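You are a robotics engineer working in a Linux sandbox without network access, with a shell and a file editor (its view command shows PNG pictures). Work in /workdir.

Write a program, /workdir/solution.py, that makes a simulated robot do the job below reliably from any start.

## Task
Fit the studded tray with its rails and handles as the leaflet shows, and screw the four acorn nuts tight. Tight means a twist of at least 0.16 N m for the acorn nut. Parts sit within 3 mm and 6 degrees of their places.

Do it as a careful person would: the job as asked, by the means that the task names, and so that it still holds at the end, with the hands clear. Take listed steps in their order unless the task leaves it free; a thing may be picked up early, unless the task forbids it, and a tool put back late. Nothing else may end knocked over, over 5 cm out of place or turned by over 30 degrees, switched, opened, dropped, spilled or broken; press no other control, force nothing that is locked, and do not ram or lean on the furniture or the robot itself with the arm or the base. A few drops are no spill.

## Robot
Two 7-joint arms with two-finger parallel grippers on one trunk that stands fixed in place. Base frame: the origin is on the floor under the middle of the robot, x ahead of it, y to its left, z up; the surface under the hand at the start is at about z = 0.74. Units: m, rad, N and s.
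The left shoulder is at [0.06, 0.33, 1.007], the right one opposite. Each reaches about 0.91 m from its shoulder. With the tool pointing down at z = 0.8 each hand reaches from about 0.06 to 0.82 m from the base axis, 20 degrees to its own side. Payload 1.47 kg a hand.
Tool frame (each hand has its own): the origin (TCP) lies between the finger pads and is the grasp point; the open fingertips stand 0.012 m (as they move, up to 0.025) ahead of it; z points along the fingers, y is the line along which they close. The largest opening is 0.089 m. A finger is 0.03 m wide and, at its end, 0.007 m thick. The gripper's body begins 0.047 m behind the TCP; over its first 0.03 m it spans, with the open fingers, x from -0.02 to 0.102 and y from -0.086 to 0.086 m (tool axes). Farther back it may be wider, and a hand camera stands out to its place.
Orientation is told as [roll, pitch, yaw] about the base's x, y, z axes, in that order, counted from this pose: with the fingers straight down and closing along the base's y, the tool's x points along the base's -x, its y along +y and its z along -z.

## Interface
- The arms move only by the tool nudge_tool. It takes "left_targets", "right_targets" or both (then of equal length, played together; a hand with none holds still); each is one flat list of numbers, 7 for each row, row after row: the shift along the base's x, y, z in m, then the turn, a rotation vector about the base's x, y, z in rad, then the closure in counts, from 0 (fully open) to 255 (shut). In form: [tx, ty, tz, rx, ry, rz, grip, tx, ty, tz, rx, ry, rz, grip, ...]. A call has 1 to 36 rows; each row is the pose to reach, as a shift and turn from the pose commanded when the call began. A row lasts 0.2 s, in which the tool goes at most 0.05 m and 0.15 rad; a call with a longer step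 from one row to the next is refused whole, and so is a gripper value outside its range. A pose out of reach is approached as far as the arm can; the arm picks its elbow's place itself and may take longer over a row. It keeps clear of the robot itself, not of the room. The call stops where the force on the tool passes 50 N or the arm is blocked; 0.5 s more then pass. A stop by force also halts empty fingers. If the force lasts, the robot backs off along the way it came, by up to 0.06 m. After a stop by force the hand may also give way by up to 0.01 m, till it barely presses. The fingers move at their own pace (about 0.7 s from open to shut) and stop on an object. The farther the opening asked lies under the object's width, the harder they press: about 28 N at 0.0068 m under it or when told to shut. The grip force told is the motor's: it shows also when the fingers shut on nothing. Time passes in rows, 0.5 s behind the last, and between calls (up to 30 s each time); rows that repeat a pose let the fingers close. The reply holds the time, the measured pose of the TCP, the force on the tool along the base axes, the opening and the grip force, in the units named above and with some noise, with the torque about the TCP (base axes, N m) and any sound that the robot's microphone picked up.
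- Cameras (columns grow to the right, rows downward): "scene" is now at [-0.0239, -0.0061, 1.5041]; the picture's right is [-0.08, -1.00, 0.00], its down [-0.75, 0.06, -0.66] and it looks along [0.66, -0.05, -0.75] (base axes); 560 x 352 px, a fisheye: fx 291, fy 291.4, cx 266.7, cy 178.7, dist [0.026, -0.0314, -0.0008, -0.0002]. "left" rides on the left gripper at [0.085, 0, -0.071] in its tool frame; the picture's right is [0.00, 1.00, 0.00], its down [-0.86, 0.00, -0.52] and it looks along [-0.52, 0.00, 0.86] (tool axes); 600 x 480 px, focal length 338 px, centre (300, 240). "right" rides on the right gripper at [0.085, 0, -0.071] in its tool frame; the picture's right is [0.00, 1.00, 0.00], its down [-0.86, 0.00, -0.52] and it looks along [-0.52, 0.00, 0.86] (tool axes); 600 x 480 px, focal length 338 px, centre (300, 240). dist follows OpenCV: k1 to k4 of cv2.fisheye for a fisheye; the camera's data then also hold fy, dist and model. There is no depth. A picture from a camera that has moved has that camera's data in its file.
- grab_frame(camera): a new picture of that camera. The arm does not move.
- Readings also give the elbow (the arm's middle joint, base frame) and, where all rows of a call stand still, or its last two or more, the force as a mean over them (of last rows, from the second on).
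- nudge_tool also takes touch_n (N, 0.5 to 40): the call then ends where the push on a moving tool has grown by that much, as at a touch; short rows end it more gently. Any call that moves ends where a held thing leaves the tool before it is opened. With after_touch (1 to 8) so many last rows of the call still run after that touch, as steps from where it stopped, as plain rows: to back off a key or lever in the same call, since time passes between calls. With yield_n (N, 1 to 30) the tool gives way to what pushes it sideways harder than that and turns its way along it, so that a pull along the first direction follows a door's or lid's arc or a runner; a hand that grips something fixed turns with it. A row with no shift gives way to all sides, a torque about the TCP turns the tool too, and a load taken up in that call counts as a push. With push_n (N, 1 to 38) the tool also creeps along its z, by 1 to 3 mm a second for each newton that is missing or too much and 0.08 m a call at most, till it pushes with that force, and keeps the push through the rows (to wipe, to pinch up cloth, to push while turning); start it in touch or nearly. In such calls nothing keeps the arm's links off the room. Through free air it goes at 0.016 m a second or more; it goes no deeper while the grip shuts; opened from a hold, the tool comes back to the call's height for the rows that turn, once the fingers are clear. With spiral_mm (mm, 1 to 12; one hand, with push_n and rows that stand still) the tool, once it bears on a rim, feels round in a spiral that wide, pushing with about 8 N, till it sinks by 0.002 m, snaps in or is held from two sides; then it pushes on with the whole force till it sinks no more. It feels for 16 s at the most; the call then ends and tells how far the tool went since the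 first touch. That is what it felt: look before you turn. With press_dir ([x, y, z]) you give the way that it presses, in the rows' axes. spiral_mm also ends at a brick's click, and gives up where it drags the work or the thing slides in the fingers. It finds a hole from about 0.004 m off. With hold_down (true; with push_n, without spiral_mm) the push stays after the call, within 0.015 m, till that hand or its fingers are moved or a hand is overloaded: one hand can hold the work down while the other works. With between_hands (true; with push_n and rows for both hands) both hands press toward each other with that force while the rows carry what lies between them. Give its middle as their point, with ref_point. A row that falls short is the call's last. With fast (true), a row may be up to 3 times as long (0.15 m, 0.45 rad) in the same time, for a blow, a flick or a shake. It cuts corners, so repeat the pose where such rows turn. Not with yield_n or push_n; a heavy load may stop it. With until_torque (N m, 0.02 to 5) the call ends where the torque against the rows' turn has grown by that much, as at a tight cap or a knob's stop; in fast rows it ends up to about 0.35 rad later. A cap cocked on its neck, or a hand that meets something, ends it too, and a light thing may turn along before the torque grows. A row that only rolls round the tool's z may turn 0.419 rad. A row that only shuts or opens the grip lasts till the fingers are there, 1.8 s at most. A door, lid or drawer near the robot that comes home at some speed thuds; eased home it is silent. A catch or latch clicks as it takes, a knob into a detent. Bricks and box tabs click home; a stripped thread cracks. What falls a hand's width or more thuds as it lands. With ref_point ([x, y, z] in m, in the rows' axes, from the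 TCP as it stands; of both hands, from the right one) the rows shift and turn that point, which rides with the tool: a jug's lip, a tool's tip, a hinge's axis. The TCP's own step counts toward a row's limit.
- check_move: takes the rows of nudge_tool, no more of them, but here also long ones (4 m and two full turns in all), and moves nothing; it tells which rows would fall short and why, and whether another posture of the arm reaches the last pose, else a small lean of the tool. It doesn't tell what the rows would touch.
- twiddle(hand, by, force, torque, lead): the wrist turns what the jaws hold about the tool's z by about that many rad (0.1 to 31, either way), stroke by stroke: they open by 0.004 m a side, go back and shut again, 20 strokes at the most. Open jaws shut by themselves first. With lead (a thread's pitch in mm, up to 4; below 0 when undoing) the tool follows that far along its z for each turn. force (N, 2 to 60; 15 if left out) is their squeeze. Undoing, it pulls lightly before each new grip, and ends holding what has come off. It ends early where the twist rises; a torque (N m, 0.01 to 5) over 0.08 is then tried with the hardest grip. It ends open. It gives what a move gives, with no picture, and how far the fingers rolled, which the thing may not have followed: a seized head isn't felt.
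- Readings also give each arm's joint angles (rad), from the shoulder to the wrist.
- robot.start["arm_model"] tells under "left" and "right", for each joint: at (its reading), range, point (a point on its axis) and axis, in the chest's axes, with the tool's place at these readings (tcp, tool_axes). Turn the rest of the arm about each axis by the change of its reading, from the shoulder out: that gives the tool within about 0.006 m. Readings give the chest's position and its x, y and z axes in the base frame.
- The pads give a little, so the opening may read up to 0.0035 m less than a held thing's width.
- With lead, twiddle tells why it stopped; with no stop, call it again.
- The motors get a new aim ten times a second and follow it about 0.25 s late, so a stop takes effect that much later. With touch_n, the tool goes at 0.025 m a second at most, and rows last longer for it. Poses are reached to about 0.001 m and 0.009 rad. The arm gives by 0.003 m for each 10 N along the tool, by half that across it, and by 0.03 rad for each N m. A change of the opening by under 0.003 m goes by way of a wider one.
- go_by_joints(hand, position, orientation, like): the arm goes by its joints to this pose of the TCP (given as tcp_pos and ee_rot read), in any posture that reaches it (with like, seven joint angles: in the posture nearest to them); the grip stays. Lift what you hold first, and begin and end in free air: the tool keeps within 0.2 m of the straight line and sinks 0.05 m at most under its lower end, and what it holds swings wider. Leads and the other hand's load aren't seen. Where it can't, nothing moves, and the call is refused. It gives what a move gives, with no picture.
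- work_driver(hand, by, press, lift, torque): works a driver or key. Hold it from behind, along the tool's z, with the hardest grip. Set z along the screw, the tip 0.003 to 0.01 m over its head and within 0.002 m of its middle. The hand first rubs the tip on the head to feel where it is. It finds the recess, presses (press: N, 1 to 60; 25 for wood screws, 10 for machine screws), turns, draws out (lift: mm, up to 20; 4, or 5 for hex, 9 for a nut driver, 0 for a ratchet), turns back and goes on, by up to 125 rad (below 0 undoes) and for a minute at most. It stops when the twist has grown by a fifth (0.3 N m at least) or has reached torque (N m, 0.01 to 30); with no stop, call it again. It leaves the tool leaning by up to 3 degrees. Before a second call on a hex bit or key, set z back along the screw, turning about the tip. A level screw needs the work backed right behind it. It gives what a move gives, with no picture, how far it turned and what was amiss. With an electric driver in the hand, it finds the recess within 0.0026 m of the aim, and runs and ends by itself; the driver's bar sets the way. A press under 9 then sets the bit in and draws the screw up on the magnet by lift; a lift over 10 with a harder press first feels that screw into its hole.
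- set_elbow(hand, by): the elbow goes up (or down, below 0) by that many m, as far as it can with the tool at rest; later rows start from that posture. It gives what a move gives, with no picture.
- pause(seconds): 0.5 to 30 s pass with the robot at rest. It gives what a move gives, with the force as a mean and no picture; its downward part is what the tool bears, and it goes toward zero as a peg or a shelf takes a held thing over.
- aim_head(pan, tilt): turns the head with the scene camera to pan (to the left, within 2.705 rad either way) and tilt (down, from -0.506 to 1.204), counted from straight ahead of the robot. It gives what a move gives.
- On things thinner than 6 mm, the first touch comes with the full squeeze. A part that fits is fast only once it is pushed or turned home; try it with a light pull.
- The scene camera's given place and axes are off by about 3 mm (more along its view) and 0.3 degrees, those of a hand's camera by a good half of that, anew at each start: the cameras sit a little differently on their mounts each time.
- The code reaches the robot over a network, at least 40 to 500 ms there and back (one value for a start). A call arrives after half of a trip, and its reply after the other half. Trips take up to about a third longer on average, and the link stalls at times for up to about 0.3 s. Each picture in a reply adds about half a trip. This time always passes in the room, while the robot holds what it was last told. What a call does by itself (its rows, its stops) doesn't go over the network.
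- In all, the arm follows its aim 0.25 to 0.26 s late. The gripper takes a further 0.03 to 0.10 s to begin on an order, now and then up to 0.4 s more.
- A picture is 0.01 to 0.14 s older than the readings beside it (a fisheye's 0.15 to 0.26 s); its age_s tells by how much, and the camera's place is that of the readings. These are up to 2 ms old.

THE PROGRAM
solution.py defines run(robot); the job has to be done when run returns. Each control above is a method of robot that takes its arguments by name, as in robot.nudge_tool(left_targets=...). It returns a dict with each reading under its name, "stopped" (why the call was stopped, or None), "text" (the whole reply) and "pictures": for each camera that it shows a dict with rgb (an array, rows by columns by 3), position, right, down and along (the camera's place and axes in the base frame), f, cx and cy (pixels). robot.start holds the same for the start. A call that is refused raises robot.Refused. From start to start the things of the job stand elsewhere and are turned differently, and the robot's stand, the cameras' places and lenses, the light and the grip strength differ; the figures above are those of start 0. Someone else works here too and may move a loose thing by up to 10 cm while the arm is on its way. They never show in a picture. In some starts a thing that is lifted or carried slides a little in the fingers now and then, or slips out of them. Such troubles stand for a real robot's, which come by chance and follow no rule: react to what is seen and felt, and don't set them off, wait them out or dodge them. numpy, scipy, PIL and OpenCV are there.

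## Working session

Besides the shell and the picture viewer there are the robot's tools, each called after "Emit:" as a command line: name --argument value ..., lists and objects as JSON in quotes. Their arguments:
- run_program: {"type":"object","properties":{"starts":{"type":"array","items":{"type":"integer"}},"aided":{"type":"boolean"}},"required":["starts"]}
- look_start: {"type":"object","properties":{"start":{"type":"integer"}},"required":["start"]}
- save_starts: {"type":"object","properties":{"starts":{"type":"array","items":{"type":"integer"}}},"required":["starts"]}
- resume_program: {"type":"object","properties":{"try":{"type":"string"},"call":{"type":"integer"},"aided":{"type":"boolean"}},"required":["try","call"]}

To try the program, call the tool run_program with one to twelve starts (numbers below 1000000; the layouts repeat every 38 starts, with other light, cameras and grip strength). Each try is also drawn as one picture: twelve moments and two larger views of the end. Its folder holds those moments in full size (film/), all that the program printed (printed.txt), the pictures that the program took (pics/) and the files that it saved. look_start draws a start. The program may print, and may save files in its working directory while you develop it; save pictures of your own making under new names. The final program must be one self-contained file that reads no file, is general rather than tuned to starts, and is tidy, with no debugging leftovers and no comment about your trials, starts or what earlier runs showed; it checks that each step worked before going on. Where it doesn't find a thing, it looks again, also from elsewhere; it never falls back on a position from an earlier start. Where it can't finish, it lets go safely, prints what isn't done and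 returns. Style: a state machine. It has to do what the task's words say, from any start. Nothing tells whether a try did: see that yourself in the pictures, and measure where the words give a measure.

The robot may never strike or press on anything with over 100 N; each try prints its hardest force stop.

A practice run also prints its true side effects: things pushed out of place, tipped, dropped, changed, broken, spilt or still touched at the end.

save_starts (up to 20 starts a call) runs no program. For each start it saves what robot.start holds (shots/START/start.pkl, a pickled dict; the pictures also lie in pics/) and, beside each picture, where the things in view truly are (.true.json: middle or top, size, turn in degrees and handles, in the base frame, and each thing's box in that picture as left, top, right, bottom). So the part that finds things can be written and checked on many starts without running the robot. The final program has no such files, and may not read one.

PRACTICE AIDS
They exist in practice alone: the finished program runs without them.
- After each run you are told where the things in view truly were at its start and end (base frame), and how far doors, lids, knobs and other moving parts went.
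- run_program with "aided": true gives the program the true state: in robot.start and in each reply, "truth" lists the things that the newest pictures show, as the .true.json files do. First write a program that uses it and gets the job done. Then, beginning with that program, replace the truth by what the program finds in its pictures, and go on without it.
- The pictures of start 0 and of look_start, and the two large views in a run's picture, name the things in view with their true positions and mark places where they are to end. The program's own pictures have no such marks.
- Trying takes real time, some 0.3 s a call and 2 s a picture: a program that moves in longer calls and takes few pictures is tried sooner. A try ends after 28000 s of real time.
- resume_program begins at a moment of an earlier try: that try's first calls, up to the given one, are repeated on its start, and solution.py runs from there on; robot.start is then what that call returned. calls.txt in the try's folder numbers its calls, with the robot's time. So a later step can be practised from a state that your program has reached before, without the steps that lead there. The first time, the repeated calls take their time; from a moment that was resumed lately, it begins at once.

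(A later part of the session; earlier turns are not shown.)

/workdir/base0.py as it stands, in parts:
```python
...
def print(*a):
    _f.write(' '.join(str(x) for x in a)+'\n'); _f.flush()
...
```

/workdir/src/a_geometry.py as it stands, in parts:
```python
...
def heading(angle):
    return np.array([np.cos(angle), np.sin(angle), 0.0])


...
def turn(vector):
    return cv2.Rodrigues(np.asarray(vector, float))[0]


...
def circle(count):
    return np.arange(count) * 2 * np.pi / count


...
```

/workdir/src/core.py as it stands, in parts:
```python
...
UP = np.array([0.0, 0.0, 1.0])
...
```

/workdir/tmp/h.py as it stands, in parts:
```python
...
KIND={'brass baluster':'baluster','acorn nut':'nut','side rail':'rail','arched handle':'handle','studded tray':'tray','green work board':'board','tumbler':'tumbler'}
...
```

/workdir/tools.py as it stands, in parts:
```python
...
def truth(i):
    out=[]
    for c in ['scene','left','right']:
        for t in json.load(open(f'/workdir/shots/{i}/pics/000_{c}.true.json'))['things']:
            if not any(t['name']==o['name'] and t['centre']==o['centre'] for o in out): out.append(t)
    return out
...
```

```bash
cd /workdir && cat src/b_vision.py
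```

```text
# ---------------------------------------------------------------- pictures

def fill(image, outlines, value):
    for points in outlines:
        cv2.fillConvexPoly(image, cv2.convexHull(np.round(np.clip(points, -3e4, 3e4) * 16).astype(np.int32)), value, shift=4)
    return image


def ramp(image, low, high):
    return np.float32(np.clip((image - low) / (high - low), 0, 1))


class View:
    """A picture as layers of evidence from -1 to 1, with a mask of what the gripper leaves in sight."""

    def __init__(self, picture, arm=None):
        self.picture, self.arm = picture, arm
        self.f, self.centre = picture['f'], np.array([picture['cx'], picture['cy']], float)
        rgb = picture['rgb']
        if picture.get('dist') is not None:
            lens = np.array([[self.f, 0, picture['cx']], [0, picture['fy'], picture['cy']], [0, 0, 1]])
            plain = np.array([[self.f, 0, picture['cx']], [0, self.f, picture['cy']], [0, 0, 1]])
            rgb = cv2.fisheye.undistortImage(rgb, lens, np.array(picture['dist'], float), Knew=plain)
        self.grey = rgb.mean(axis=2, dtype=np.float32)
        red, green, blue = cv2.split(np.log(cv2.GaussianBlur(np.float32(rgb), (0, 0), 0.6) + 6))
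        felt = ramp(green - red, 0, 0.1) * ramp(green - blue, 0.1, 0.18) * ramp(green, 3.3, 3.7)
        wood = ramp(red - green, 0, 0.1) * ramp(green - blue, 0.22, 0.3) * ramp(green, 3.3, 3.7)
        lit = felt > 0.9 if np.sum(felt > 0.9) > 3000 else self.grey >= np.median(self.grey)
        cast = np.clip(np.median((green - blue)[lit]) - 0.27, -0.06, 0.06)
        around = np.maximum(np.log(cv2.medianBlur(rgb[..., 1].copy(), 61) + 6.0), np.median(green[lit]))
        gleam = cv2.morphologyEx(ramp(green - around, 0.22, 0.72), cv2.MORPH_OPEN, np.ones((3, 3)))
        brass = 2 * ramp(green - blue - cast + 1.2 * gleam, 0.46, 0.78) - 1
        self.layers = {'board': felt - wood, 'tray': 1 - 2 * (felt + wood), 'brass': brass, 'grey': self.grey}
        self.seen = np.ones_like(self.grey)
        self.place(arm.mount if arm else np.zeros(9))
        if arm:
            self.hide([piece @ arm.R.T + arm.p for piece in gripper(arm.width)[:4]], 12)

    def place(self, mount):
        """Corrects the camera's given pose by a shift and a turn in its own axes, and by the arm's own offset."""
        given = np.array([self.picture[axis] for axis in ('right', 'down', 'along')], float)
        self.position = self.picture['position'] + mount[:3] @ given + mount[6:]
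        self.axes = turn(mount[3:6]) @ given

    def project(self, points):
        local = (points - self.position) @ self.axes.T
        return self.centre + self.f * local[..., :2] / np.maximum(local[..., 2:], 0.01)

    def land(self, pixels, z):
        rays = np.concatenate([(pixels - self.centre) / self.f, np.ones_like(pixels[..., :1])], -1) @ self.axes
        return self.position + rays * (z - self.position[2]) / rays[..., 2:]

    def hide(self, pieces, margin):
        mask = fill(np.zeros(self.seen.shape, np.uint8), [self.project(piece) for piece in pieces], 1)
        self.seen = self.seen * (1 - cv2.dilate(mask, np.ones((2 * margin + 1,) * 2, np.uint8)))

    def without(self, things):
        view = copy.copy(self)
        view.hide([piece for thing in things for piece in thing.outline() + thing.solid() * (thing.kind == 'tumbler')], 2)
        return view


class Grid:
    """A map of the table around a place, with rows along y and columns along x."""

    def __init__(self, centre, half, cell):
        self.cell, self.corner = cell, centre[:2] - half
        self.size = tuple(int(2 * h / cell) for h in half)

    def cells(self, points):
        return (points[..., :2] - self.corner) / self.cell

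    def point(self, row, column):
        return np.append(self.corner + self.cell * np.array([column, row]), 0.0)

    def evidence(self, views, layer, z, doubt=0.6):
        total = weight = 0
        for view in views:
            pixels = np.float32([[150, 100], [450, 100], [450, 300], [150, 300]])
            warp = cv2.getPerspectiveTransform(pixels, np.float32(self.cells(view.land(pixels, z))))
            total = total + cv2.warpPerspective(view.layers[layer] * view.seen, warp, self.size)
            weight = weight + cv2.warpPerspective(view.seen, warp, self.size)
        return total / (weight + doubt)


# ---------------------------------------------------------------- finding things

class Match:
    """Compares a thing's outline with the evidence near a place, in several views."""

    def __init__(self, views, thing, slack):
        self.patches = []
        points = np.vstack(thing.outline())
        for view in views:
            pixel = np.linalg.norm(thing.p - view.position) / view.f
            pixels = view.project(points)
            low = np.int32(np.maximum(pixels.min(0) - slack / pixel, 0))
            high = np.int32(np.minimum(pixels.max(0) + slack / pixel, view.seen.shape[::-1]))
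            area = np.s_[low[1]:high[1], low[0]:high[0]]
            if min(high - low) > 8 and view.seen[area].any():
                zoom = int(np.clip(500 / np.sqrt(np.prod(high - low)), 1, 3))
                colour = view.layers.get(thing.kind, view.layers['brass'])
                layers = cv2.resize(cv2.merge([colour[area] * view.seen[area], view.seen[area]]), None, fx=zoom, fy=zoom)
                self.patches.append((view, low, zoom, layers, (pixel / zoom / MM) ** 2))

    def rate(self, thing):
        """Sets the thing's score, the evidence under it in square mm, and its cover, the mean of that evidence."""
        sums, outline = np.zeros(2), thing.outline()
        for view, low, zoom, layers, scale in self.patches:
            mask = fill(np.zeros(layers.shape[:2], np.uint8), [(view.project(p) - low + 0.5) * zoom - 0.5 for p in outline], 1)
            sums += np.array(cv2.mean(layers, mask)[:2]) * cv2.countNonZero(mask) * scale
        thing.score, thing.cover = sums[0], sums[0] / (sums[1] + 20)
        return thing

    def fit(self, thing, freedom, steps):
        """Climbs by shifts along x, y, z and by turns that yaw, pitch and roll the thing, in shrinking steps."""
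        best = self.rate(thing)
        size = 0.7 * np.abs(np.vstack(OUTLINE[thing.kind])).max()
        for step in steps:
            for _ in range(12):
                before = best
                for name in freedom.split():
                    for d in (step * MM, -step * MM):
                        axis = {'yaw': UP, 'pitch': best.R[:, 1], 'roll': best.R[:, 0] * size / 0.03}.get(name)
                        trial = best.moved(d * np.eye(3)['xyz'.index(name)]) if axis is None else best.moved(0, axis * d / size)
                        if self.rate(trial).score > best.score:
                            best = trial
                            break
                if best is before:
                    break
        return best


RESTS = {'baluster': (0, 90), 'nut': (0, 52, 90, 134), 'rail': (0,), 'handle': (0, 92), 'tray': (0,), 'board': (0,),
         'tumbler': (0,)}


def rests(kind, step):
    """The ways a thing can stand or lie, about step rad apart in yaw."""
    for tilt in np.radians(RESTS[kind]):
        one_way = kind == 'tumbler' or kind in ('baluster', 'nut') and not tilt
        span = 2 * np.pi if tilt and kind != 'baluster' else np.pi
        for yaw in [0.0] if one_way else np.arange(0, span - 1e-6, span / round(span / step)):
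            yield turn(UP * yaw) @ turn([tilt, 0, 0] if kind == 'handle' else [0, tilt, 0])


def sweep(views, grid, shapes, count, floor):
    """Slides the shapes' outlines over the map and returns them at the places that show the most brass."""
    slices, best, which = {}, np.full(grid.size[::-1], -1, np.float32), np.zeros(grid.size[::-1], int)
    for index, shape in enumerate(shapes):
        points = []
        for piece in shape.outline():
            ends = piece[:len(piece) // 2].mean(0), piece[len(piece) // 2:].mean(0)
            points += list(np.linspace(*ends, 3 + 2 * int(apart(*ends) / 0.04))[1::2])
        score = 0
        for point in points:
            level = round(point[2] / 0.004)
            if level not in slices:
                slices[level] = cv2.dilate(grid.evidence(views, 'brass', level * 0.004), np.ones((3, 3)))
            shift = np.float32([[1, 0, -round(point[0] / grid.cell)], [0, 1, -round(point[1] / grid.cell)]])
            score = score + cv2.warpAffine(slices[level], shift, grid.size, flags=cv2.INTER_NEAREST, borderValue=-1)
        score = cv2.blur(score / len(points), (3, 3))
        which[score > best] = index
        best = np.maximum(best, score)
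    found = []
    while len(found) < count and best.max() > floor:
        row, column = np.unravel_index(best.argmax(), best.shape)
        found.append(shapes[which[row, column]].moved(grid.point(row, column)))
        cv2.circle(best, (int(column), int(row)), int(0.018 / grid.cell), -1.0, -1)
    return found


def find_slab(views, grid, kind, z):
    """Finds the board or the tray as the rectangle that holds the most of its colour."""
    evidence, best = grid.evidence(views, kind, z, 0.3), None
    for R in rests(kind, 0.06):
        slab = Thing(kind, z * UP, R)
        half = int(np.abs(slab.outline()[0][:, :2]).max() / grid.cell) + 1
        kernel = fill(np.zeros((2 * half + 1,) * 2, np.float32), [slab.outline()[0][:, :2] / grid.cell + half], 1)
        scores = cv2.filter2D(evidence, -1, kernel / kernel.sum(), borderType=cv2.BORDER_CONSTANT)
        slab = slab.moved(grid.point(*np.unravel_index(scores.argmax(), scores.shape)))
        slab.score = scores.max()
        best = slab if best is None or slab.score > best.score else best
    return Match(views, best, 0.03).fit(best, 'x y yaw', (4, 2, 1))


RINGS = [(0, (62.7, 65.2), 20), (0, (24.1, 27.1), 8), (0, (12.0,), 6), (92.3, (21.6,), 8), (-92.3, (21.6,), 8)]


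def centre_on_rings(view, tray, reach):
    grid = Grid(tray.p, np.full(2, 0.07 + reach), 0.5 * MM)
    floor = grid.evidence([view], 'grey', TRAY_FLOOR, 0.01)
    lines = np.minimum(cv2.morphologyEx(floor, cv2.MORPH_TOPHAT, np.ones((7, 7))), 60)
    radius = np.hypot(*np.mgrid[-138:139, -138:139]) / 2
    kernel = sum(np.exp(-((radius - r) / 0.9) ** 2) / np.sqrt(r) for x, radii, _ in RINGS if not x for r in radii)
    scores = cv2.filter2D(lines, -1, kernel - cv2.GaussianBlur(kernel, (0, 0), 4))[140:-140, 140:-140]
    place = grid.point(*np.add(np.unravel_index(scores.argmax(), scores.shape), 140))
    return Thing('tray', place + TRAY_FLOOR * UP, tray.R)


def ring_marks(view, tray, reach):
    """Pixels on the rings engraved in the tray's floor, each with its ring's place and radius."""
    marks = []
    for x, radii, sectors in RINGS:
        span = 1.25 + (reach if x else 1.5)
        offsets = np.arange(-span, span + 0.1, 0.25)
        for middle in circle(sectors):
            rays = np.array([heading(middle + a) for a in np.linspace(-2, 2, 11) / sectors])
            points = (x * heading(0) + np.add.outer(offsets, radii)[..., None, None] * rays) * MM @ tray.R.T + tray.p
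            pixels = np.float32(view.project(points)).reshape(len(offsets), -1, 2)
            if cv2.remap(view.seen, pixels, None, cv2.INTER_NEAREST).min() < 1:
                continue
            profile = cv2.remap(view.grey, pixels, None, cv2.INTER_CUBIC).mean(axis=1)
            ridge = profile[5:-5] - (profile[:-10] + profile[10:]) / 2
            k = ridge.argmax()
            if 0 < k < len(ridge) - 1 and ridge[k] > 12:
                before, peak, after = ridge[k - 1:k + 2]
                offset = offsets[k + 5] + 0.125 * (before - after) / (before - 2 * peak + after)
                point = (x * heading(0) + (radii[0] + offset) * heading(middle)) * MM @ tray.R.T + tray.p
                marks.append([*view.project(point), x, radii[0]])
    return np.reshape(marks, (-1, 4))


def fit_rings(sightings, tray, arms=()):
    """Fits the tray's pose, and the camera mounts of the given arms, to pairs of a view and its ring marks.

    The tray's score counts the marks that agree, its cover those of them on the rosettes, which give its yaw.
    """
    spread = np.repeat([2 * MM, 0.002, 1 * MM], 3)

    def posed(values):
        for arm, mount in zip(arms, values[3:].reshape(-1, 9)):
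            arm.mount = mount * spread
        for view, _ in sightings:
            view.place(view.arm.mount)
        return tray.moved(np.append(values[:2], 0) * MM, UP * values[2] * 0.01)

    def misses(values):
        pose, errors = posed(values), [0.01 * values[:3], 0.25 * values[3:]]
        for view, marks in sightings:
            local = pose.local(view.land(marks[:, :2], TRAY_FLOOR)) / MM
            errors.append(np.hypot(local[:, 0] - marks[:, 2], local[:, 1]) - marks[:, 3])
        return np.concatenate(errors)

    values = np.concatenate([np.zeros(3)] + [arm.mount / spread for arm in arms])
    for scale in (1.0, 0.3):
        values = least_squares(misses, values, loss='cauchy', f_scale=scale).x
    agree = np.abs(misses(values)[len(values):]) < 0.4
    result = posed(values)
    result.score, result.cover = agree.sum(), np.count_nonzero(np.vstack([marks for _, marks in sightings])[agree, 2])
    return result


def sight_tray(view, tray, reach=0.012):
    """The tray as this one view shows it, with the ring marks."""
    tray = centre_on_rings(view, tray, reach)
    for span in (4.0, 1.5):
        marks = ring_marks(view, tray, span)
        tray = fit_rings([(view, marks)], tray)
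    return tray, marks


def level_under(p, board, tray):
    """The heights of the surfaces that a thing at p may rest on."""
    off_board = np.max(np.abs(board.local(p)[:2]) - [0.18, 0.3])
    if np.all(np.abs(tray.local(p)[:2]) < [0.135, 0.087]):
        return [TRAY_FLOOR]
    return [FELT] * bool(off_board < 0.005) + [TABLE] * bool(off_board > -0.005)


def identify(views, p, levels, steps):
    """Which small part lies at p, and how."""
    match = Match(views, Thing('nut', p), 0.022)
    guesses = [match.fit(Thing(kind, p, R).resting(level), 'x y', (3,))
               for kind in ('baluster', 'nut') for R in rests(kind, 0.8) for level in levels]
    guesses.sort(key=lambda guess: -guess.score - 0.1 * abs(guess.score) * (guess.tilt < 0.1))
    fits = [match.fit(guess, 'x y yaw' if guess.tilt > 0.1 else 'x y', steps) for guess in guesses[:8]]
    return max(fits, key=lambda fit: fit.score * (1.02 if fit.tilt < 0.1 else 1))


def refine(views, thing, steps):
    freedom = 'x y z yaw pitch roll' if thing.kind == 'handle' else 'x y z yaw pitch'
    return Match(views, thing, 0.015).fit(thing, freedom, steps)


def find_parts(views, grid, board, tray, known):
    """The loose things in the views: the long ones first, then the small ones among what these leave unexplained."""
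    found = []
    views = [view.without(known) for view in views]
    for kind, levels, count, floor in (('rail', (TABLE, FELT, 0.760), 4, 0.5), ('handle', (TABLE, FELT), 5, 0.45)):
        shapes = [Thing(kind, 0 * UP, R).resting(z) for R in rests(kind, 0.04 if kind == 'rail' else 0.09) for z in levels]
        for guess in sweep(views, grid, shapes, count, 0.1):
            thing = refine(views, guess, (3, 1.5, 0.7))
            if thing.cover > floor:
                found.append(thing)
                views = [view.without([thing]) for view in views]
    shapes = [Thing('tumbler', (TABLE + 0.057) * UP)]
    for tumbler in sweep(views, grid, shapes, 8, -0.3):
        if level_under(tumbler.p, board, tray) == [TABLE] and Match(views, tumbler, 0.01).rate(tumbler).cover < 0.6:
            found.append(tumbler)
    shapes = [Thing('baluster', 0 * UP, R).resting(z) for R in rests('baluster', 1.6) for z in (TABLE, FELT, TRAY_FLOOR)]
    for guess in sweep(views, grid, shapes, 16, 0.3):
        if Match(views, guess, 0.01).rate(guess).cover > 0.2:
            thing = identify(views, guess.p, level_under(guess.p, board, tray), (1.5, 0.7))
            if thing.cover > 0.45:
                found.append(thing)
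                views = [view.without([thing]) for view in views]
    return found
```

```bash
cd /workdir && cat src/core.py src/collect.py; cat tmp/h.py
```

```text
import itertools

import cv2
import numpy as np
from scipy.spatial.transform import Rotation

UP = np.array([0.0, 0.0, 1.0])
TOOL_DOWN = np.diag([-1.0, 1.0, -1.0])


def unit(v):
    v = np.asarray(v, float)
    return v / np.maximum(np.linalg.norm(v, axis=-1, keepdims=True), 1e-12)


def heading(angle):
    return np.array([np.cos(angle), np.sin(angle), 0.0])


def azimuth(v):
    return np.arctan2(v[1], v[0])


def wrap(angle):
    return (angle + np.pi) % (2 * np.pi) - np.pi


def turn(rotvec):
    return cv2.Rodrigues(np.asarray(rotvec, float))[0]


def rotvec(matrix):
    return Rotation.from_matrix(matrix).as_rotvec()


def cross(a, b):
    return np.array([a[1] * b[2] - a[2] * b[1], a[2] * b[0] - a[0] * b[2], a[0] * b[1] - a[1] * b[0]])


def tool_axes(side, pitch=0.0):
    """Tool pointing down with its camera toward the azimuth side; a positive pitch raises the camera."""
    return turn(UP * (side + np.pi)) @ turn([0.0, pitch, 0.0]) @ TOOL_DOWN


class Trouble(Exception):
    pass


class Arm:
    OPEN = 0.089
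    UPPER, FORE, FORE_DIP, WRIST_OUT, WRIST_BACK = 0.2977, 0.351, 0.222, 0.076, 0.247

    def __init__(self, rig, name):
        self.rig, self.name = rig, name
        self.side = 1 if name == 'left' else -1
        self.shoulder = np.array(rig.state['chest position']) + rig.robot.start['arm_model'][name]['point'][0]
        self.gap = self.width

    def reading(self, key):
        return np.array(self.rig.state[f'{self.name}_{key}'], float)

    @property
    def p(self):
        return self.reading('tcp_pos')

    @property
    def R(self):
        return Rotation.from_euler('xyz', self.reading('ee_rot')).as_matrix() @ TOOL_DOWN

    @property
    def width(self):
        return float(self.reading('gripper_width'))

    def posture(self, p, z):
        """With the elbow up: shoulder-wrist distance, elbow, forearm direction and wrist offset direction."""
        out = unit((p - self.shoulder) * [1, 1, 0])
        for _ in range(4):
            span = p - self.WRIST_BACK * z - self.WRIST_OUT * out - self.shoulder
            stretch = np.linalg.norm(span)
            along = span / stretch
            above = unit(UP - along[2] * along)
            d = np.clip(stretch, 0.1, self.UPPER + self.FORE - 1e-4)
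            a = (d * d + self.UPPER ** 2 - self.FORE ** 2) / (2 * d)
            h = np.sqrt(max(self.UPPER ** 2 - a * a, 0.0))
            dip = np.arctan2(h, d - a) + self.FORE_DIP
            fore = np.cos(dip) * along - np.sin(dip) * above
            out = unit(fore - (fore @ z) * z)
        return stretch, self.shoulder + a * along + h * above, fore, out

    def twist(self, p, R):
        out = self.posture(p, R[:, 2])[3]
        return np.arctan2(cross(out, R[:, 0]) @ R[:, 2], out @ R[:, 0])

    def ease(self, p, R):
        """How far inside its limits the arm is at this pose: 1 is comfortable, below 0 out of reach."""
        z = R[:, 2]
        stretch, _, fore, out = self.posture(p, z)
        twist = np.arctan2(cross(out, R[:, 0]) @ z, out @ R[:, 0])
        bend = np.arccos(np.clip(fore @ z, -1, 1))
        roll = np.arccos(np.clip(out @ unit(UP - fore[2] * fore), -1, 1))
        return min((0.638 - stretch) / 0.05, (stretch - 0.15) / 0.05, (2.65 - abs(twist)) / 0.4,
                   (bend - 0.35) / 0.3, (2.3 - bend) / 0.3, (1.9 - roll) / 0.5, 1.0)

    def route(self, waypoints, step=0.045):
        """Row poses through the waypoints; the wrist goes the way round that keeps it off its stop."""
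        p0, R0 = self.p, self.R
        joint = -self.side * self.reading('joint angles')[6]
        t0 = joint + wrap(self.twist(p0, R0) - joint)
        poses = []
        for p1, R1 in waypoints:
            t1 = self.twist(p1, R1)
            z0, z1 = R0[:, 2], R1[:, 2]
            lean = unit(cross(z0, z1)) * np.arccos(np.clip(z0 @ z1, -1, 1))
            roll = rotvec((turn(lean) @ R0).T @ R1)[2]
            if np.linalg.norm(p1 - p0) > 0.02 or abs(roll) > 0.3:
                roll += 2 * np.pi * np.round((t1 - t0 - roll) / (2 * np.pi))
            count = int(np.ceil(max(np.linalg.norm(p1 - p0) / step, np.hypot(roll, np.linalg.norm(lean)) / 0.14, 1)))
            for s in np.arange(1, count + 1) / count:
                poses.append((p0 + s * (p1 - p0), turn(s * lean) @ R0 @ turn([0, 0, s * roll])))
            p0, R0, t0 = p1, R1, t1
        return poses

    def rows(self, poses, gaps=None):
        p0, R0 = self.p, self.R
        gaps = gaps or [self.gap] * len(poses)
        rows = [[*(p - p0), *rotvec(R @ R0.T), np.clip(255 * (1 - gap / self.OPEN), 0, 255)]
                for (p, R), gap in zip(poses, gaps)]
        return {f'{self.name}_targets': [float(v) for row in rows for v in row]}

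    def play(self, poses, gaps=None, **options):
        reply = self.rig.call('nudge_tool', **self.rows(poses, gaps), **options)
        if gaps:
            self.gap = gaps[-1]
        return reply

    def go(self, *waypoints, step=0.045, settle=1):
        for _ in range(8):
            poses = self.route(waypoints, step)
            count = next((i for i, (_, R) in enumerate(poses) if np.linalg.norm(rotvec(R @ self.R.T)) > 2.9), len(poses))
            count = min(count, 36 - settle)
            last = count == len(poses)
            waypoints = [w for w in waypoints if any(np.allclose(w[0], p) and np.allclose(w[1], R, atol=1e-4) for p, R in poses[count:])]
            reply = self.play(poses[:count] + [poses[count - 1]] * (settle if last else 0))
            if reply['stopped'] or any('out of reach' in key for key in reply):
                return False
            if last:
                return True
        return False


class Rig:
    def __init__(self, robot):
        self.robot, self.state = robot, robot.start
        self.arms = [Arm(self, 'left'), Arm(self, 'right')]

    def call(self, control, **arguments):
        reply = getattr(self.robot, control)(**arguments)
        if 'left_tcp_pos' in reply:
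            self.state = reply
        return reply
import pickle, time
def run(robot):
    rig=Rig(robot); log=open('log.txt','w'); data=[]; t0=time.time()
    def P(*a): log.write(' '.join(str(x) for x in a)+'\n'); log.flush()
    T={}
    def note(r):
        for t in r.get('truth',[]):
            L=T.setdefault(t['name'],[])
            if not any(np.linalg.norm(np.array(t['centre'])-o['centre'])<0.004 for o in L): L.append(t)
    note(robot.start)
    def park(a): a.gap=0.089; a.go((a.p*[1,1,0]+[0,0,max(a.p[2],0.98)],a.R),(np.array([0.32,a.side*0.5,1.03]),tool_axes(-a.side*2.0)))
    def shot(a,tag,p,R):
        ok=a.go((p,R),settle=2)
        r=rig.call('grab_frame',camera=a.name); note(r)
        data.append(dict(tag=tag,hand=a.name,pic=r['pictures'][a.name],truth=r['truth'],read={k:v for k,v in rig.state.items() if k not in('pictures','truth','text')}))
        st,el,_,_=a.posture(p,R[:,2])
        P(tag,a.name,ok,'err %.4f'%np.linalg.norm(a.p-p),'ease %.2f st %.3f tw %.2f'%(a.ease(p,R),st,a.twist(p,R)),a.reading('joint angles'),'elbow',np.round(a.reading('elbow')-el,3),rig.state['clock'],[k+str(v) for k,v in rig.state.items() if 'reach' in k])
    def view(a,tag,target,side,dist,pitch=0.0,off=0.1,lat=0.0):
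        best=None
        for k,(ds,dp) in enumerate(sorted(itertools.product([0,0.4,-0.4,0.8,-0.8,1.2,-1.2],[0,0.25,0.5,0.75]),key=lambda x:abs(x[0])+3*x[1])):
            R=tool_axes(side+ds,pitch); toward=unit((target-a.shoulder)*[1,1,0])
            R=turn(cross(toward,UP)*dp)@R
            ang=0.546-off
            cam=target-dist*(R@np.array([-np.sin(ang),0,np.cos(ang)])); p=cam-R@np.array([0.085,lat,-0.071])
            if a.ease(p,R)>0.2 and (p+0.025*R[:,2])[2]>0.825: return shot(a,tag,p,R)
        P(tag,'no view')
    tray=T['studded tray'][0]; rails=np.mean([t['centre'] for t in T['side rail']],axis=0); bc=np.array([rails[0]-0.14,rails[1],0.752])
    park(rig.arms[1]); 
    rig.call('aim_head',pan=0.0,tilt=0.95)
    for a in rig.arms:
        s=a.side
        if s>0: park(a); r=rig.call('grab_frame',camera='scene'); note(r); data.append(dict(tag='scene',hand='scene',pic=r['pictures']['scene'],truth=r['truth']))
        view(a,'survey',bc+[-0.08,s*0.22,0],-s*1.57,0.36,0.3,0.2)
        view(a,'survey',bc+[0.08,s*0.22,0],s*1.57,0.36,0.3,0.2)
        view(a,'survey',bc+[0.0,s*0.2,0],0,0.38,0.35,0.2)
        c=np.array(tray['centre'])*[1,1,0]+[0,0,0.76]
        for side,d,pi,lat in [(s*1.7,0.24,0,-0.08),(s*1.7,0.24,0,0.08),(s*0.3,0.22,0.4,0.07),(s*0.3,0.22,0.4,-0.07),(-s*0.6,0.22,0,0),(-s*1.6,0.24,0,-0.08),(-s*1.6,0.24,0,0.08),(-s*2.6,0.24,-0.25,0),(-s*1.6,0.2,0.6,0),(-s*0.6,0.3,0.3,0)]:
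            view(a,'tray',c,side,d,pi,0.15,lat)
        things=[t for n in ('brass baluster','acorn nut','arched handle') for t in T.get(n,[]) if (t['centre'][1]-bc[1])*s>0 and t['tilt']>2]
        things.sort(key=lambda t:t['centre'][0])
        for k,t in enumerate(things):
            c=np.array(t['centre']); az=azimuth(c-a.shoulder)
            for sd in ([1.2,0,-1.2] if k%2 else [-1.2,0,1.2]):
                view(a,t['name']+str(t['centre']),c,az+sd,0.21,0,0.0)
        park(a)
    for d in data:
        d['pic']=dict(d['pic']); d['pic']['rgb']=cv2.imencode('.png',d['pic']['rgb'])[1]
    data[0]['model']=robot.start['arm_model']
    pickle.dump(data,open('data.pkl','wb')); P('real',time.time()-t0)
import sys,time; sys.path.insert(0,'/workdir')
from tools import *
import glob
src=''.join(open(f).read() for f in sorted(glob.glob('/workdir/src/[a-z]_*.py')))
exec(compile(src,'all','exec'))
np.set_printoptions(precision=4,suppress=True,linewidth=160)
KIND={'brass baluster':'baluster','acorn nut':'nut','side rail':'rail','arched handle':'handle','studded tray':'tray','green work board':'board','tumbler':'tumbler'}
class FakeArm:
    def __init__(s,name): s.name=name; s.mount=np.zeros(9)
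    def at(s,read):
        s.p=np.array(read[s.name+'_tcp_pos']); s.R=Rotation.from_euler('xyz',read[s.name+'_ee_rot']).as_matrix()@TOOL_DOWN; s.width=read[s.name+'_gripper_width']; return s
def views_of(path):
    D=dataset(path); A={n:FakeArm(n) for n in('left','right')}
    for d in D: d['view']=View(d['pic'],A[d['hand']].at(d['read']) if d['hand']!='scene' else None)
    return D,A
def overlay(view,things,sc=1,ev=False):
    im=view.picture['rgb'].copy()
    if ev: im=np.dstack([np.uint8(127+127*view.layers[ev if isinstance(ev,str) else 'brass']*view.seen)]*3)
    im=cv2.resize(im,None,fx=sc,fy=sc,interpolation=cv2.INTER_CUBIC)
    for t in things:
        m=fill(np.zeros(im.shape[:2],np.uint8),[(view.project(p)+0.5)*sc-0.5 for p in t.outline()],1)
        cs,_=cv2.findContours(m,cv2.RETR_LIST,cv2.CHAIN_APPROX_NONE)
        cv2.drawContours(im,cs,-1,{'nut':(255,0,0),'baluster':(0,255,255)}.get(t.kind,(255,0,255)),1)
    return im
def zoomed(view,things,P,half=45,sc=4,ev=False):
    im=overlay(view,things,sc,ev); u,v=np.int32(view.project(np.array(P))*sc); h=half*sc
    im=cv2.copyMakeBorder(im,2*h,2*h,2*h,2*h,0)
    return im[max(v+h,0):v+3*h,max(u+h,0):u+3*h][::-1,::-1]

def setup(path):
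    D,A=views_of(path)
    b=find_slab([D[0]['view']],Grid(np.array([0.6,0]),np.array([0.45,0.7]),5*MM),'board',FELT)
    S=[d['view'] for d in D if d['tag']=='survey']; C=[d['view'] for d in D if d['tag']=='tray']
    tr=find_slab(S,Grid(b.p,np.array([0.24,0.4]),4*MM),'tray',TRAY_FLOOR)
    si=[(v,sight_tray(v,tr)[1]) for v in C]; tr=fit_rings(si,tr,list(A.values()))
    for d in D[1:]: d['view'].place(d['view'].arm.mount)
    b=Match(S,b,0.02).fit(b,'x y yaw',(4,2,1,0.5))
    return D,A,S,b,tr
def centre(t): return t.p+t.R[:,2]*0.021 if t.kind=='handle' else t.p
def report(F,T):
    T=[t for t in T if KIND.get(t['name']) in('baluster','nut','rail','handle','tumbler')]; used=set()
    for f in F:
        k=min(range(len(T)),key=lambda k:apart(T[k]['centre'],centre(f))); t=T[k]; e=(centre(f)-t['centre'])*1000
        if np.hypot(*e[:2])<12:
            used.add(k); bad=KIND[t['name']]!=f.kind or abs(np.degrees(f.tilt)-t['tilt'])>6
            print('   %-9s cover %.2f score %5.0f err %5.1f %5.1f %5.1f tilt %3.0f/%3.0f %s'%(f.kind,f.cover,f.score,*e,np.degrees(f.tilt),t['tilt'],'WRONG '+t['name'] if bad else ''))
        else: print('   %-9s cover %.2f score %5.0f EXTRA'%(f.kind,f.cover,f.score),f.p)
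    for k,t in enumerate(T):
        if k not in used: print('   MISSED',t['name'],t['centre'],t['tilt'])
SETS=[('011',1),('011',8),('011',22),('011',31),('013',39),('013',60),('013',36),('013',17)]
```

```bash
cd /workdir && cat tools.py tmp/t3.py tmp/t4.py; cat runs/010_start0/solution.py; head -c 2500 tmp/layouts.txt
```

```text
import pickle, json, numpy as np, cv2
from PIL import Image
def load(i):
    return pickle.load(open(f'/workdir/shots/{i}/start.pkl','rb'))
def truth(i):
    out=[]
    for c in ['scene','left','right']:
        for t in json.load(open(f'/workdir/shots/{i}/pics/000_{c}.true.json'))['things']:
            if not any(t['name']==o['name'] and t['centre']==o['centre'] for o in out): out.append(t)
    return out
def pk(p): return pickle.load(open(p,'rb'))
def sheet(ims,out,cols=3,scale=1):
    h=max(i.shape[0] for i in ims); w=max(i.shape[1] for i in ims)
    rows=-(-len(ims)//cols)
    S=np.zeros((rows*h,cols*w,3),np.uint8)
    for k,i in enumerate(ims):
        if i.ndim==2: i=np.dstack([i]*3)
        S[k//cols*h:k//cols*h+i.shape[0],k%cols*w:k%cols*w+i.shape[1]]=i
    if scale!=1: S=cv2.resize(S,None,fx=scale,fy=scale,interpolation=cv2.INTER_CUBIC if scale>1 else cv2.INTER_AREA)
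    Image.fromarray(S).save(out)
def proj(pic,P):
    d=np.asarray(P,float)-pic['position']
    z=d@pic['along']
    return np.stack([pic['cx']+pic['f']*(d@pic['right'])/z, pic['cy']+pic['f']*(d@pic['down'])/z],-1)
def crop(pic,P,half=60,sc=5,flip=True,marks=()):
    u,v=proj(pic,P)
    M=np.array([[sc,0,(half-u)*sc],[0,sc,(half-v)*sc]],float)
    im=cv2.warpAffine(pic['rgb'],M,(2*half*sc,2*half*sc),flags=cv2.INTER_CUBIC)
    for m in marks:
        q=proj(pic,m); cv2.circle(im,(int((q[0]-u+half)*sc),int((q[1]-v+half)*sc)),2,(255,0,255),-1)
    return np.ascontiguousarray(im[::-1,::-1]) if flip else im
def dataset(path):
    D=pk(path)
    for d in D: d['pic']['rgb']=cv2.imdecode(d['pic']['rgb'],1)
    return D
exec(open('/workdir/tmp/h.py').read())
for r,st in SETS[:4]:
    D,A,S,b,tr=setup(f'runs/{r}_start{st}/data.pkl'); T=truth(st%38)
    t0=time.time(); F=find_parts(S,Grid(b.p,np.array([0.25,0.47]),2*MM),b,tr,[]); print(st,time.time()-t0,tr.score,*[np.round(a.mount*1000,1) for a in A.values()])
    report(F,T)
exec(open('/workdir/tmp/h.py').read())
ims=[]
for r,st in SETS[4:]+SETS[3:4]:
    D,A,S,b,tr=setup(f'runs/{r}_start{st}/data.pkl'); T=truth(st%38)
    for tag in dict.fromkeys(d['tag'] for d in D if '[' in d['tag'] and 'handle' not in d['tag']):
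        V=[d['view'] for d in D if d['tag']==tag]; c=np.array(eval(tag[tag.index('['):]))
        t0=time.time(); f=identify(V,c+[0.002,-0.002,0],level_under(c,b,tr),(1.5,0.7,0.3)); t=[t for t in T if apart(t['centre'],c)<0.003][0]
        g=refine(V,f,(0.6,0.3))
        print(st,tag,len(V),f.kind,'tilt %.0f/%.0f/%.0f'%(np.degrees(f.tilt),np.degrees(g.tilt),t['tilt']),'cover %.2f'%f.cover,np.round((f.p-c)*1000,1),np.round((g.p-c)*1000,1),'%.1fs'%(time.time()-t0))
        if len(ims)<24: ims+=[zoomed(V[0],[f],c,36,4),zoomed(V[0],[f],c,36,4,True)]
sheet(ims,'tmp/a.png',6)
import numpy as np, time, pickle
from scipy.spatial.transform import Rotation as Rot
R0=np.diag([-1.,1,-1])
_f=open('log.txt','w')
def print(*a):
    _f.write(' '.join(str(x) for x in a)+'\n'); _f.flush()
np.set_printoptions(precision=4,suppress=True)
def rot(yaw=0,pitch=0,roll=0):
    return Rot.from_euler('z',yaw).as_matrix()@Rot.from_euler('y',pitch).as_matrix()@Rot.from_euler('x',roll).as_matrix()@R0
def cnt(w): return float(np.clip(255*(1-w/0.089),0,255))
class B:
    def __init__(s,robot):
        s.r=robot; s.last=robot.start; s.grip={h:cnt(robot.start[h+'_gripper_width']) for h in ('left','right')}; s.n=0; s.h='left'; s.v=0
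    def pose(s,h):
        return np.array(s.last[h+'_tcp_pos']), Rot.from_euler('xyz',s.last[h+'_ee_rot']).as_matrix()@R0
    def call(s,name,**k):
        r=getattr(s.r,name)(**k); s.n+=1
        if 'left_tcp_pos' in r:
            s.last=r; h=s.h
            ex={a:b for a,b in r.items() if not a.startswith(('left_','right_','chest','head','stopped in','left joints','right joints')) and a not in('text','clock','truth','pictures','stopped')}
            if name=='nudge_tool' and not ex and not r['stopped'] and not s.v: return r
            print(s.n,name[:5],r['clock'],h[0],r[h+'_tcp_pos'],r[h+'_ee_rot'],'F',r[h+'_contact_force'],'T',r[h+'_wrist_torque'],'w',r[h+'_gripper_width'],'J7',r[h+'_joint angles'][6],(r['stopped'] or '')[8:110],ex or '')
        return r
    def move(s,h,p,R=None,grip=None,step=0.045,hold=0,**k):
        s.h=h
        p0,Ra=s.pose(h)
        if R is None: R=Ra
        if grip is not None: s.grip[h]=grip
        d=np.array(p)-p0; w=Rot.from_matrix(R@Ra.T).as_rotvec()
        n=int(max(1,np.ceil(np.linalg.norm(d)/step),np.ceil(np.linalg.norm(w)/0.14)))
        rows=[]
        for i in list(range(1,n+1))+[n]*hold: rows+=[*(d*i/n),*(w*i/n),s.grip[h]]
        return s.call('nudge_tool',**{h+'_targets':[float(x) for x in rows]},**k)
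    def exact(s,h,p,R,**k):
        r=s.move(h,p,R,hold=1,**k)
        for _ in range(4):
            if np.linalg.norm((s.pose(h)[0]-p)[:2])<0.0006 and Rot.from_matrix(R@s.pose(h)[1].T).magnitude()<0.005: break
            r=s.move(h,p,R)
        return r
    def tru(s,name):
        return [(t['centre'],t['yaw'],t['tilt']) for t in s.last.get('truth',[]) if t['name']==name]
    def rel(s,h,d,step=0.045,hold=0,grip=None,**k):
        s.h=h
        if grip is not None: s.grip[h]=grip
        d=np.array(d,float); n=int(max(1,np.ceil(np.linalg.norm(d)/step))); rows=[]
        for i in list(range(1,n+1))+[n]*hold: rows+=[*(d*i/n),0,0,0,s.grip[h]]
        return s.call('nudge_tool',**{h+'_targets':[float(x) for x in rows]},**k)
    def shot(s,h,tag):
        r=s.call('grab_frame',camera=h)
        pickle.dump({'pic':r['pictures'][h],'truth':r.get('truth'),'last':{k:v for k,v in s.last.items() if k!='pictures'}},open(f'{tag}.pkl','wb'))
        return r

def fit(b,h,src,zs,Q,dst,zd_top,zd_end,Q2,w,tag,down=True):
    print('==',tag)
    b.move(h,[src[0],src[1],0.92],Q,grip=cnt(w+0.012))
    b.exact(h,np.array([src[0],src[1],zs+0.03]),Q); b.shot(h,tag+'_pre')
    b.exact(h,np.array([src[0],src[1],zs]),Q,step=0.02)
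    b.rel(h,[0,0,0],grip=cnt(w-0.01),hold=1); off=b.pose(h)[0]-[src[0],src[1],zs]; print('off',off,b.last[h+'_gripper_width'])
    b.move(h,[src[0],src[1],0.92],Q); b.shot(h,tag+'_held')
    b.move(h,[dst[0],dst[1],0.92],Q2)
    b.exact(h,np.array([dst[0],dst[1],zd_top+0.003]),Q2); b.shot(h,tag+'_over'); print('over',b.pose(h)[0])
    b.rel(h,[0,0,zd_end-zd_top-0.01],step=0.004,touch_n=4)
    if down and b.pose(h)[0][2]>zd_end+0.004:
        b.rel(h,[0,0,0],hold=3,push_n=5,spiral_mm=4)
def off(b,h,w):
    b.rel(h,[0,0,0],grip=cnt(w+0.012),hold=1); b.rel(h,[0,0,0.07]); b.shot(h,'x%d'%b.n)
def run(robot):
    b=B(robot); L='left'; R='right'
    b.move(R,[0.5,-0.15,0.95],rot(0)); b.shot(R,'s')
    st=np.array([0.654,-0.1415]); A=0.6
    fit(b,R,[0.484,-0.291],0.752+0.012+0.025,rot(-np.pi/2),st,0.816+0.037,0.803+0.037,rot(-np.pi+A),0.025,'n1',down=False)
    b.rel(R,[0,0,0],hold=2,push_n=4)
    def turn(a,dz,g,n=4,pre=None,**k):
        rows=[]
        if pre is not None: rows+=[0,0,0,0,0,0,pre]
        for i in range(1,n+1): rows+=[0,0,dz*i/n,0,0,a*i/n,g]
        return b.call('nudge_tool',right_targets=[float(x) for x in rows],**k)
    def st_(): 
        t=[t for t in b.last['truth'] if t['name']=='acorn nut' and t['centre'][2]>0.8]
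        print('   nut',[(x['centre'],x['yaw'],x['foot_top_z']) for x in t],b.tru('studded tray'))
    tight=0
    for k in range(34):
        b.v=1
        r=turn(-2*A,-0.0002,cnt(0.015),until_torque=0.2)
        if k%3==0 or r['stopped']: b.shot(R,'k%d'%k); b.v=0; b.call('pause',seconds=0.5); st_()
        if r['stopped']:
            tight+=1
            if tight>=3: break
        b.v=0
        p,Q=b.pose(R); b.grip[R]=cnt(0.031); b.rel(R,[0,0,0])
        zt=0.8515-min(0.007,k*0.0003)
        b.move(R,[st[0],st[1],zt],rot(-np.pi+A)); b.grip[R]=cnt(0.015); b.rel(R,[0,0,0])
    b.grip[R]=cnt(0.031); b.rel(R,[0,0,0]); b.v=1
    for z in (0.8445,0.848):
        b.move(R,[st[0],st[1],z],rot(-np.pi)); 
        r=turn(1.5,0,cnt(0.031),n=15,until_torque=0.05)
    b.move(R,[st[0],st[1],0.85],rot(-np.pi)); 
    b.rel(R,[0,0,0.08],grip=cnt(0.04)); b.shot(R,'c')
-- 0 [0.4183, 0.1982, 1.0836] [0.4333, -0.1632, 1.0674] [0.0, 0.0001, 1.0069] [-0.077, 0.846]
   studded  (0.585 -0.020 0.784|-90,0) [0.274, 0.178, 0.064]
   green wo (0.615 -0.020 0.750|-90,0) [0.6, 0.36, 0.02]
   side rai (0.733 -0.020 0.764|-90,0) (0.777 -0.020 0.764|-90,0) [0.258, 0.018, 0.008]
   arched h (0.493 0.290 0.772|68,5) (0.585 -0.210 0.777|0,0) [0.162, 0.018, 0.05]
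   brass ba (0.415 0.029 0.754|59,0) (0.740 0.190 0.766|104,0) (0.759 0.154 0.766|-145,0) (0.420 0.280 0.754|98,0) [0.018, 0.018, 0.028]
   acorn nu (0.448 -0.138 0.767|87,0) (0.752 -0.213 0.767|-120,0) (0.484 -0.291 0.767|-94,0) (0.598 -0.277 0.767|-61,0) [0.025, 0.025, 0.03]
   other [('tumbler', [0.675, -0.382, 0.769])]
-- 1 [0.5382, 0.3554, 1.0014] [0.4476, -0.118, 1.0582] [0.0001, -0.0, 1.0069] [0.309, 1.201]
   studded  (0.509 0.102 0.784|89,0) [0.274, 0.178, 0.064]
   green wo (0.565 0.080 0.750|-90,0) [0.6, 0.36, 0.02]
   side rai (0.683 0.080 0.764|-90,0) (0.727 0.080 0.764|-90,0) [0.258, 0.018, 0.008]
   arched h (0.470 0.435 0.771|49,6) (0.673 -0.131 0.777|179,0) [0.162, 0.018, 0.05]
   brass ba (0.362 0.261 0.749|-91,90) (0.539 0.264 0.766|-96,0) (0.365 0.333 0.754|152,0) (0.580 0.279 0.766|-134,0) [0.018, 0.018, 0.028]
   acorn nu (0.659 -0.254 0.752|-148,134) (0.566 -0.254 0.752|-172,134) (0.516 -0.260 0.755|169,0) (0.569 -0.076 0.767|28,0) [0.025, 0.025, 0.03]
   other [('tumbler', [0.625, -0.282, 0.769]), ('unfinished tray', [0.775, 0.575, 0.761])]
-- 2 [0.4088, 0.2171, 1.0795] [0.4318, -0.1664, 1.0017] [0.0001, 0.0, 1.0071] [0.133, 0.822]
   studded  (0.535 0.030 0.784|-90,0) [0.274, 0.178, 0.064]
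   green wo (0.565 0.030 0.750|-90,0) [0.6, 0.36, 0.02]
   side rai (0.683 0.030 0.764|-90,0) (0.727 0.030 0.764|-90,0) [0.258, 0.018, 0.008]
   arched h (0.380 0.119 0.772|110,5) (0.535 -0.160 0.777|0,0) [0.162, 0.018, 0.05]
   brass ba (0.360 0.306 0.749|-93,90) (0.359 0.223 0.754|100,0) (0.577 0.239 0.766|105,0) (0.442 0.266 0.766|-131,0) [0.018, 0.018, 0.028]
   acorn nu (0.399 0.009 0.767|-63,0) (0.371 -0.191 0.755|179,0) (0.414 -0.215 0.767|-60,0) (0.476 -0.305 0.755|-135,0) [0.025, 0.025, 0.03]
   other [('tumbler', [0.625, -0.332, 0.769]), ('tumbler', [0.625, -0.413, 0.769])]
-- 3 [0.3758, 0.2705, 1.0773] [0.4908, -0.099, 1.0027] [0.0001, 0.0, 1.007] [0.182, 1.004]
   studded  (0.517 0.105 0.784|-87,0) [0.274, 0.178, 0.064]
   green wo (0.615 0.080 0.750|-90,0) [0.6, 0.36, 0.02]
   side rai (0.733 0.080 0.764|-90,0) (0.777 0.080 0.764|-90,0) [0.258, 0.018, 0.008]
```

View /workdir/start0/pics/000_scene.png

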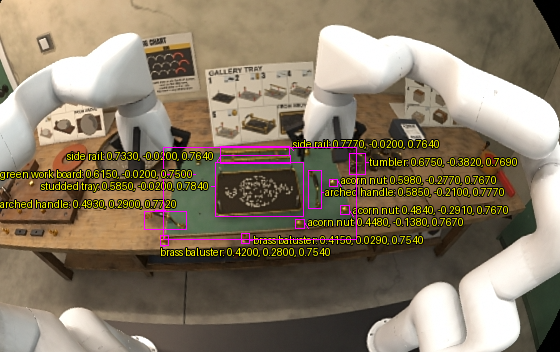

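```bash
cd /workdir && cat > tmp/lay.py <<'EOF'
exec(open('/workdir/tmp/h.py').read())
im=np.full((700,1300,3),255,np.uint8)
def px(x,y): return int(650-y*1100),int(350-x*1100)
cv2.rectangle(im,px(-.18,-.3),px(.18,.3),(0,150,0),1)
col={'baluster':(0,0,255),'nut':(255,0,0),'handle':(200,0,200),'tumbler':(0,0,0),'tray':(150,150,0),'rail':(0,200,200)}
names=set()
for i in range(38):
    T=truth(i); rails=[t for t in T if t['name']=='side rail']; b=[t for t in T if t['name']=='green work board']
    bc=np.array(b[0]['centre']) if b else np.mean([t['centre'] for t in rails],0)-[0.14,0,0]
    s=''
    for t in T:
        k=KIND.get(t['name']); names.add(t['name']); c=np.array(t['centre'])-bc
        if k in('baluster','nut','tumbler'): cv2.circle(im,px(*c[:2]),int(t['size'][0]*550),col[k],-1 if t['tilt']>10 else 1)
        elif k in('handle','rail'):
            d=heading(np.radians(t['yaw']))*t['size'][0]/2; cv2.line(im,px(*(c-d)[:2]),px(*(c+d)[:2]),col[k],3 if t['tilt']>20 else 1)
        elif k=='tray':
            Q=turn(UP*np.radians(t['yaw'])); pts=[px(*(c+Q@[a*.137,bb*.089,0])[:2]) for a,bb in((1,1),(1,-1),(-1,-1),(-1,1))]; cv2.polylines(im,[np.int32(pts)],True,col[k],1)
            s+='tray %.3f %.3f %4.0f'%(c[0],c[1],t['yaw'])
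    if b: s+=' byaw %.1f'%b[0]['yaw']
    print(i,np.round(bc[:2],3),s,[ (KIND[t['name']][0],int(t['tilt'])) for t in T if KIND.get(t['name']) in ('baluster','nut','handle','rail') and t['tilt']>8],sum(KIND.get(t['name']) in ('baluster','nut','handle','rail') for t in T))
print(names)
Image.fromarray(im).save('tmp/a.png')
EOF
python tmp/lay.py
```

```text
0 [ 0.615 -0.02 ] tray -0.030 0.000  -90 byaw -90.0 [] 12
1 [0.565 0.08 ] tray -0.056 0.022   89 byaw -90.0 [('b', 90), ('n', 134), ('n', 134)] 12
2 [0.565 0.03 ] tray -0.030 0.000  -90 byaw -90.0 [('b', 90)] 12
3 [0.615 0.08 ] tray -0.098 0.025  -87 byaw -90.0 [('n', 90)] 12
4 [0.615 0.126] tray -0.030 0.001  -92 byaw -92.0 [('b', 90)] 12
5 [ 0.565 -0.07 ] tray -0.030 0.000  -90 byaw -90.0 [] 12
6 [0.619 0.047] tray -0.065 -0.006  -15 byaw -90.0 [('n', 135)] 12
7 [ 0.506 -0.068] tray -0.093 -0.039   90 byaw -90.0 [] 12
8 [0.515 0.13 ] tray -0.066 -0.045   -6 byaw -90.0 [('h', 92)] 12
9 [0.615 0.13 ] tray -0.030 0.000  -90 byaw -90.0 [('b', 90)] 12
10 [0.565 0.03 ] tray -0.072 -0.077  -94 byaw -90.0 [('h', 92)] 12
11 [0.465 0.08 ] tray -0.030 0.000  -90 byaw -90.0 [('n', 134)] 12
12 [ 0.515 -0.07 ] tray -0.073 -0.005 -124 byaw -90.0 [('n', 134)] 12
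13 [0.515 0.073] tray -0.030 0.000  -89 byaw -89.0 [] 12
14 [ 0.665 -0.07 ] tray -0.085 -0.002 -108 byaw -90.0 [('n', 134)] 12
15 [0.465 0.03 ] tray -0.070 -0.026    9 byaw -90.0 [] 12
16 [ 0.515 -0.07 ] tray -0.030 0.000  -90 [('b', 90)] 12
17 [ 0.465 -0.02 ] tray -0.030 0.000  -90 byaw -90.0 [('b', 90), ('b', 90), ('n', 134)] 12
18 [0.615 0.08 ] tray -0.030 0.000  -90 byaw -90.0 [('n', 134)] 12
19 [0.665 0.08 ] tray -0.030 0.000  -90 byaw -90.0 [] 12
20 [0.667 0.025] tray -0.030 0.000  -89 byaw -89.0 [] 12
21 [0.565 0.08 ] tray -0.030 0.000  -90 byaw -90.0 [] 12
22 [ 0.665 -0.07 ] tray -0.030 0.000  -90 byaw -90.0 [('b', 90), ('b', 90), ('n', 90)] 12
23 [ 0.465 -0.07 ] tray -0.030 0.000  -90 byaw -90.0 [('b', 90), ('n', 134)] 12
24 [0.502 0.126] tray -0.030 0.000  -90 byaw -90.0 [('b', 90)] 12
25 [ 0.513 -0.074] tray -0.030 0.001  -92 byaw -92.0 [] 12
26 [0.465 0.03 ] tray -0.092 0.004   73 byaw -90.0 [] 12
27 [0.515 0.13 ] tray -0.030 0.000  -90 byaw -90.0 [] 12
28 [ 0.515 -0.02 ] tray -0.030 0.000  -90 byaw -90.0 [('b', 90)] 12
29 [ 0.515 -0.02 ] tray -0.020 0.015   92 byaw -90.0 [('b', 90)] 12
30 [0.565 0.08 ] tray -0.030 0.000  -90 byaw -90.0 [('b', 90), ('n', 134)] 12
31 [0.465 0.03 ] tray -0.030 0.000  -90 byaw -90.0 [('n', 52)] 12
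32 [0.465 0.08 ] tray -0.030 0.000  -90 byaw -90.0 [('b', 90)] 12
33 [0.615 0.13 ] tray -0.027 0.018   92 [] 12
34 [0.465 0.097] tray -0.030 0.000  -90 byaw -90.0 [] 12
35 [0.465 0.08 ] tray -0.030 0.000  -90 byaw -90.0 [] 12
36 [ 0.615 -0.02 ] tray -0.030 0.000  -90 byaw -90.0 [('n', 90), ('n', 135)] 12
37 [0.51  0.069] tray -0.051 -0.048    0 byaw -88.0 [] 12
{'studded tray', 'side rail', 'brass baluster', 'unfinished tray', 'arched handle', 'green work board', 'tumbler', 'acorn nut'}
```

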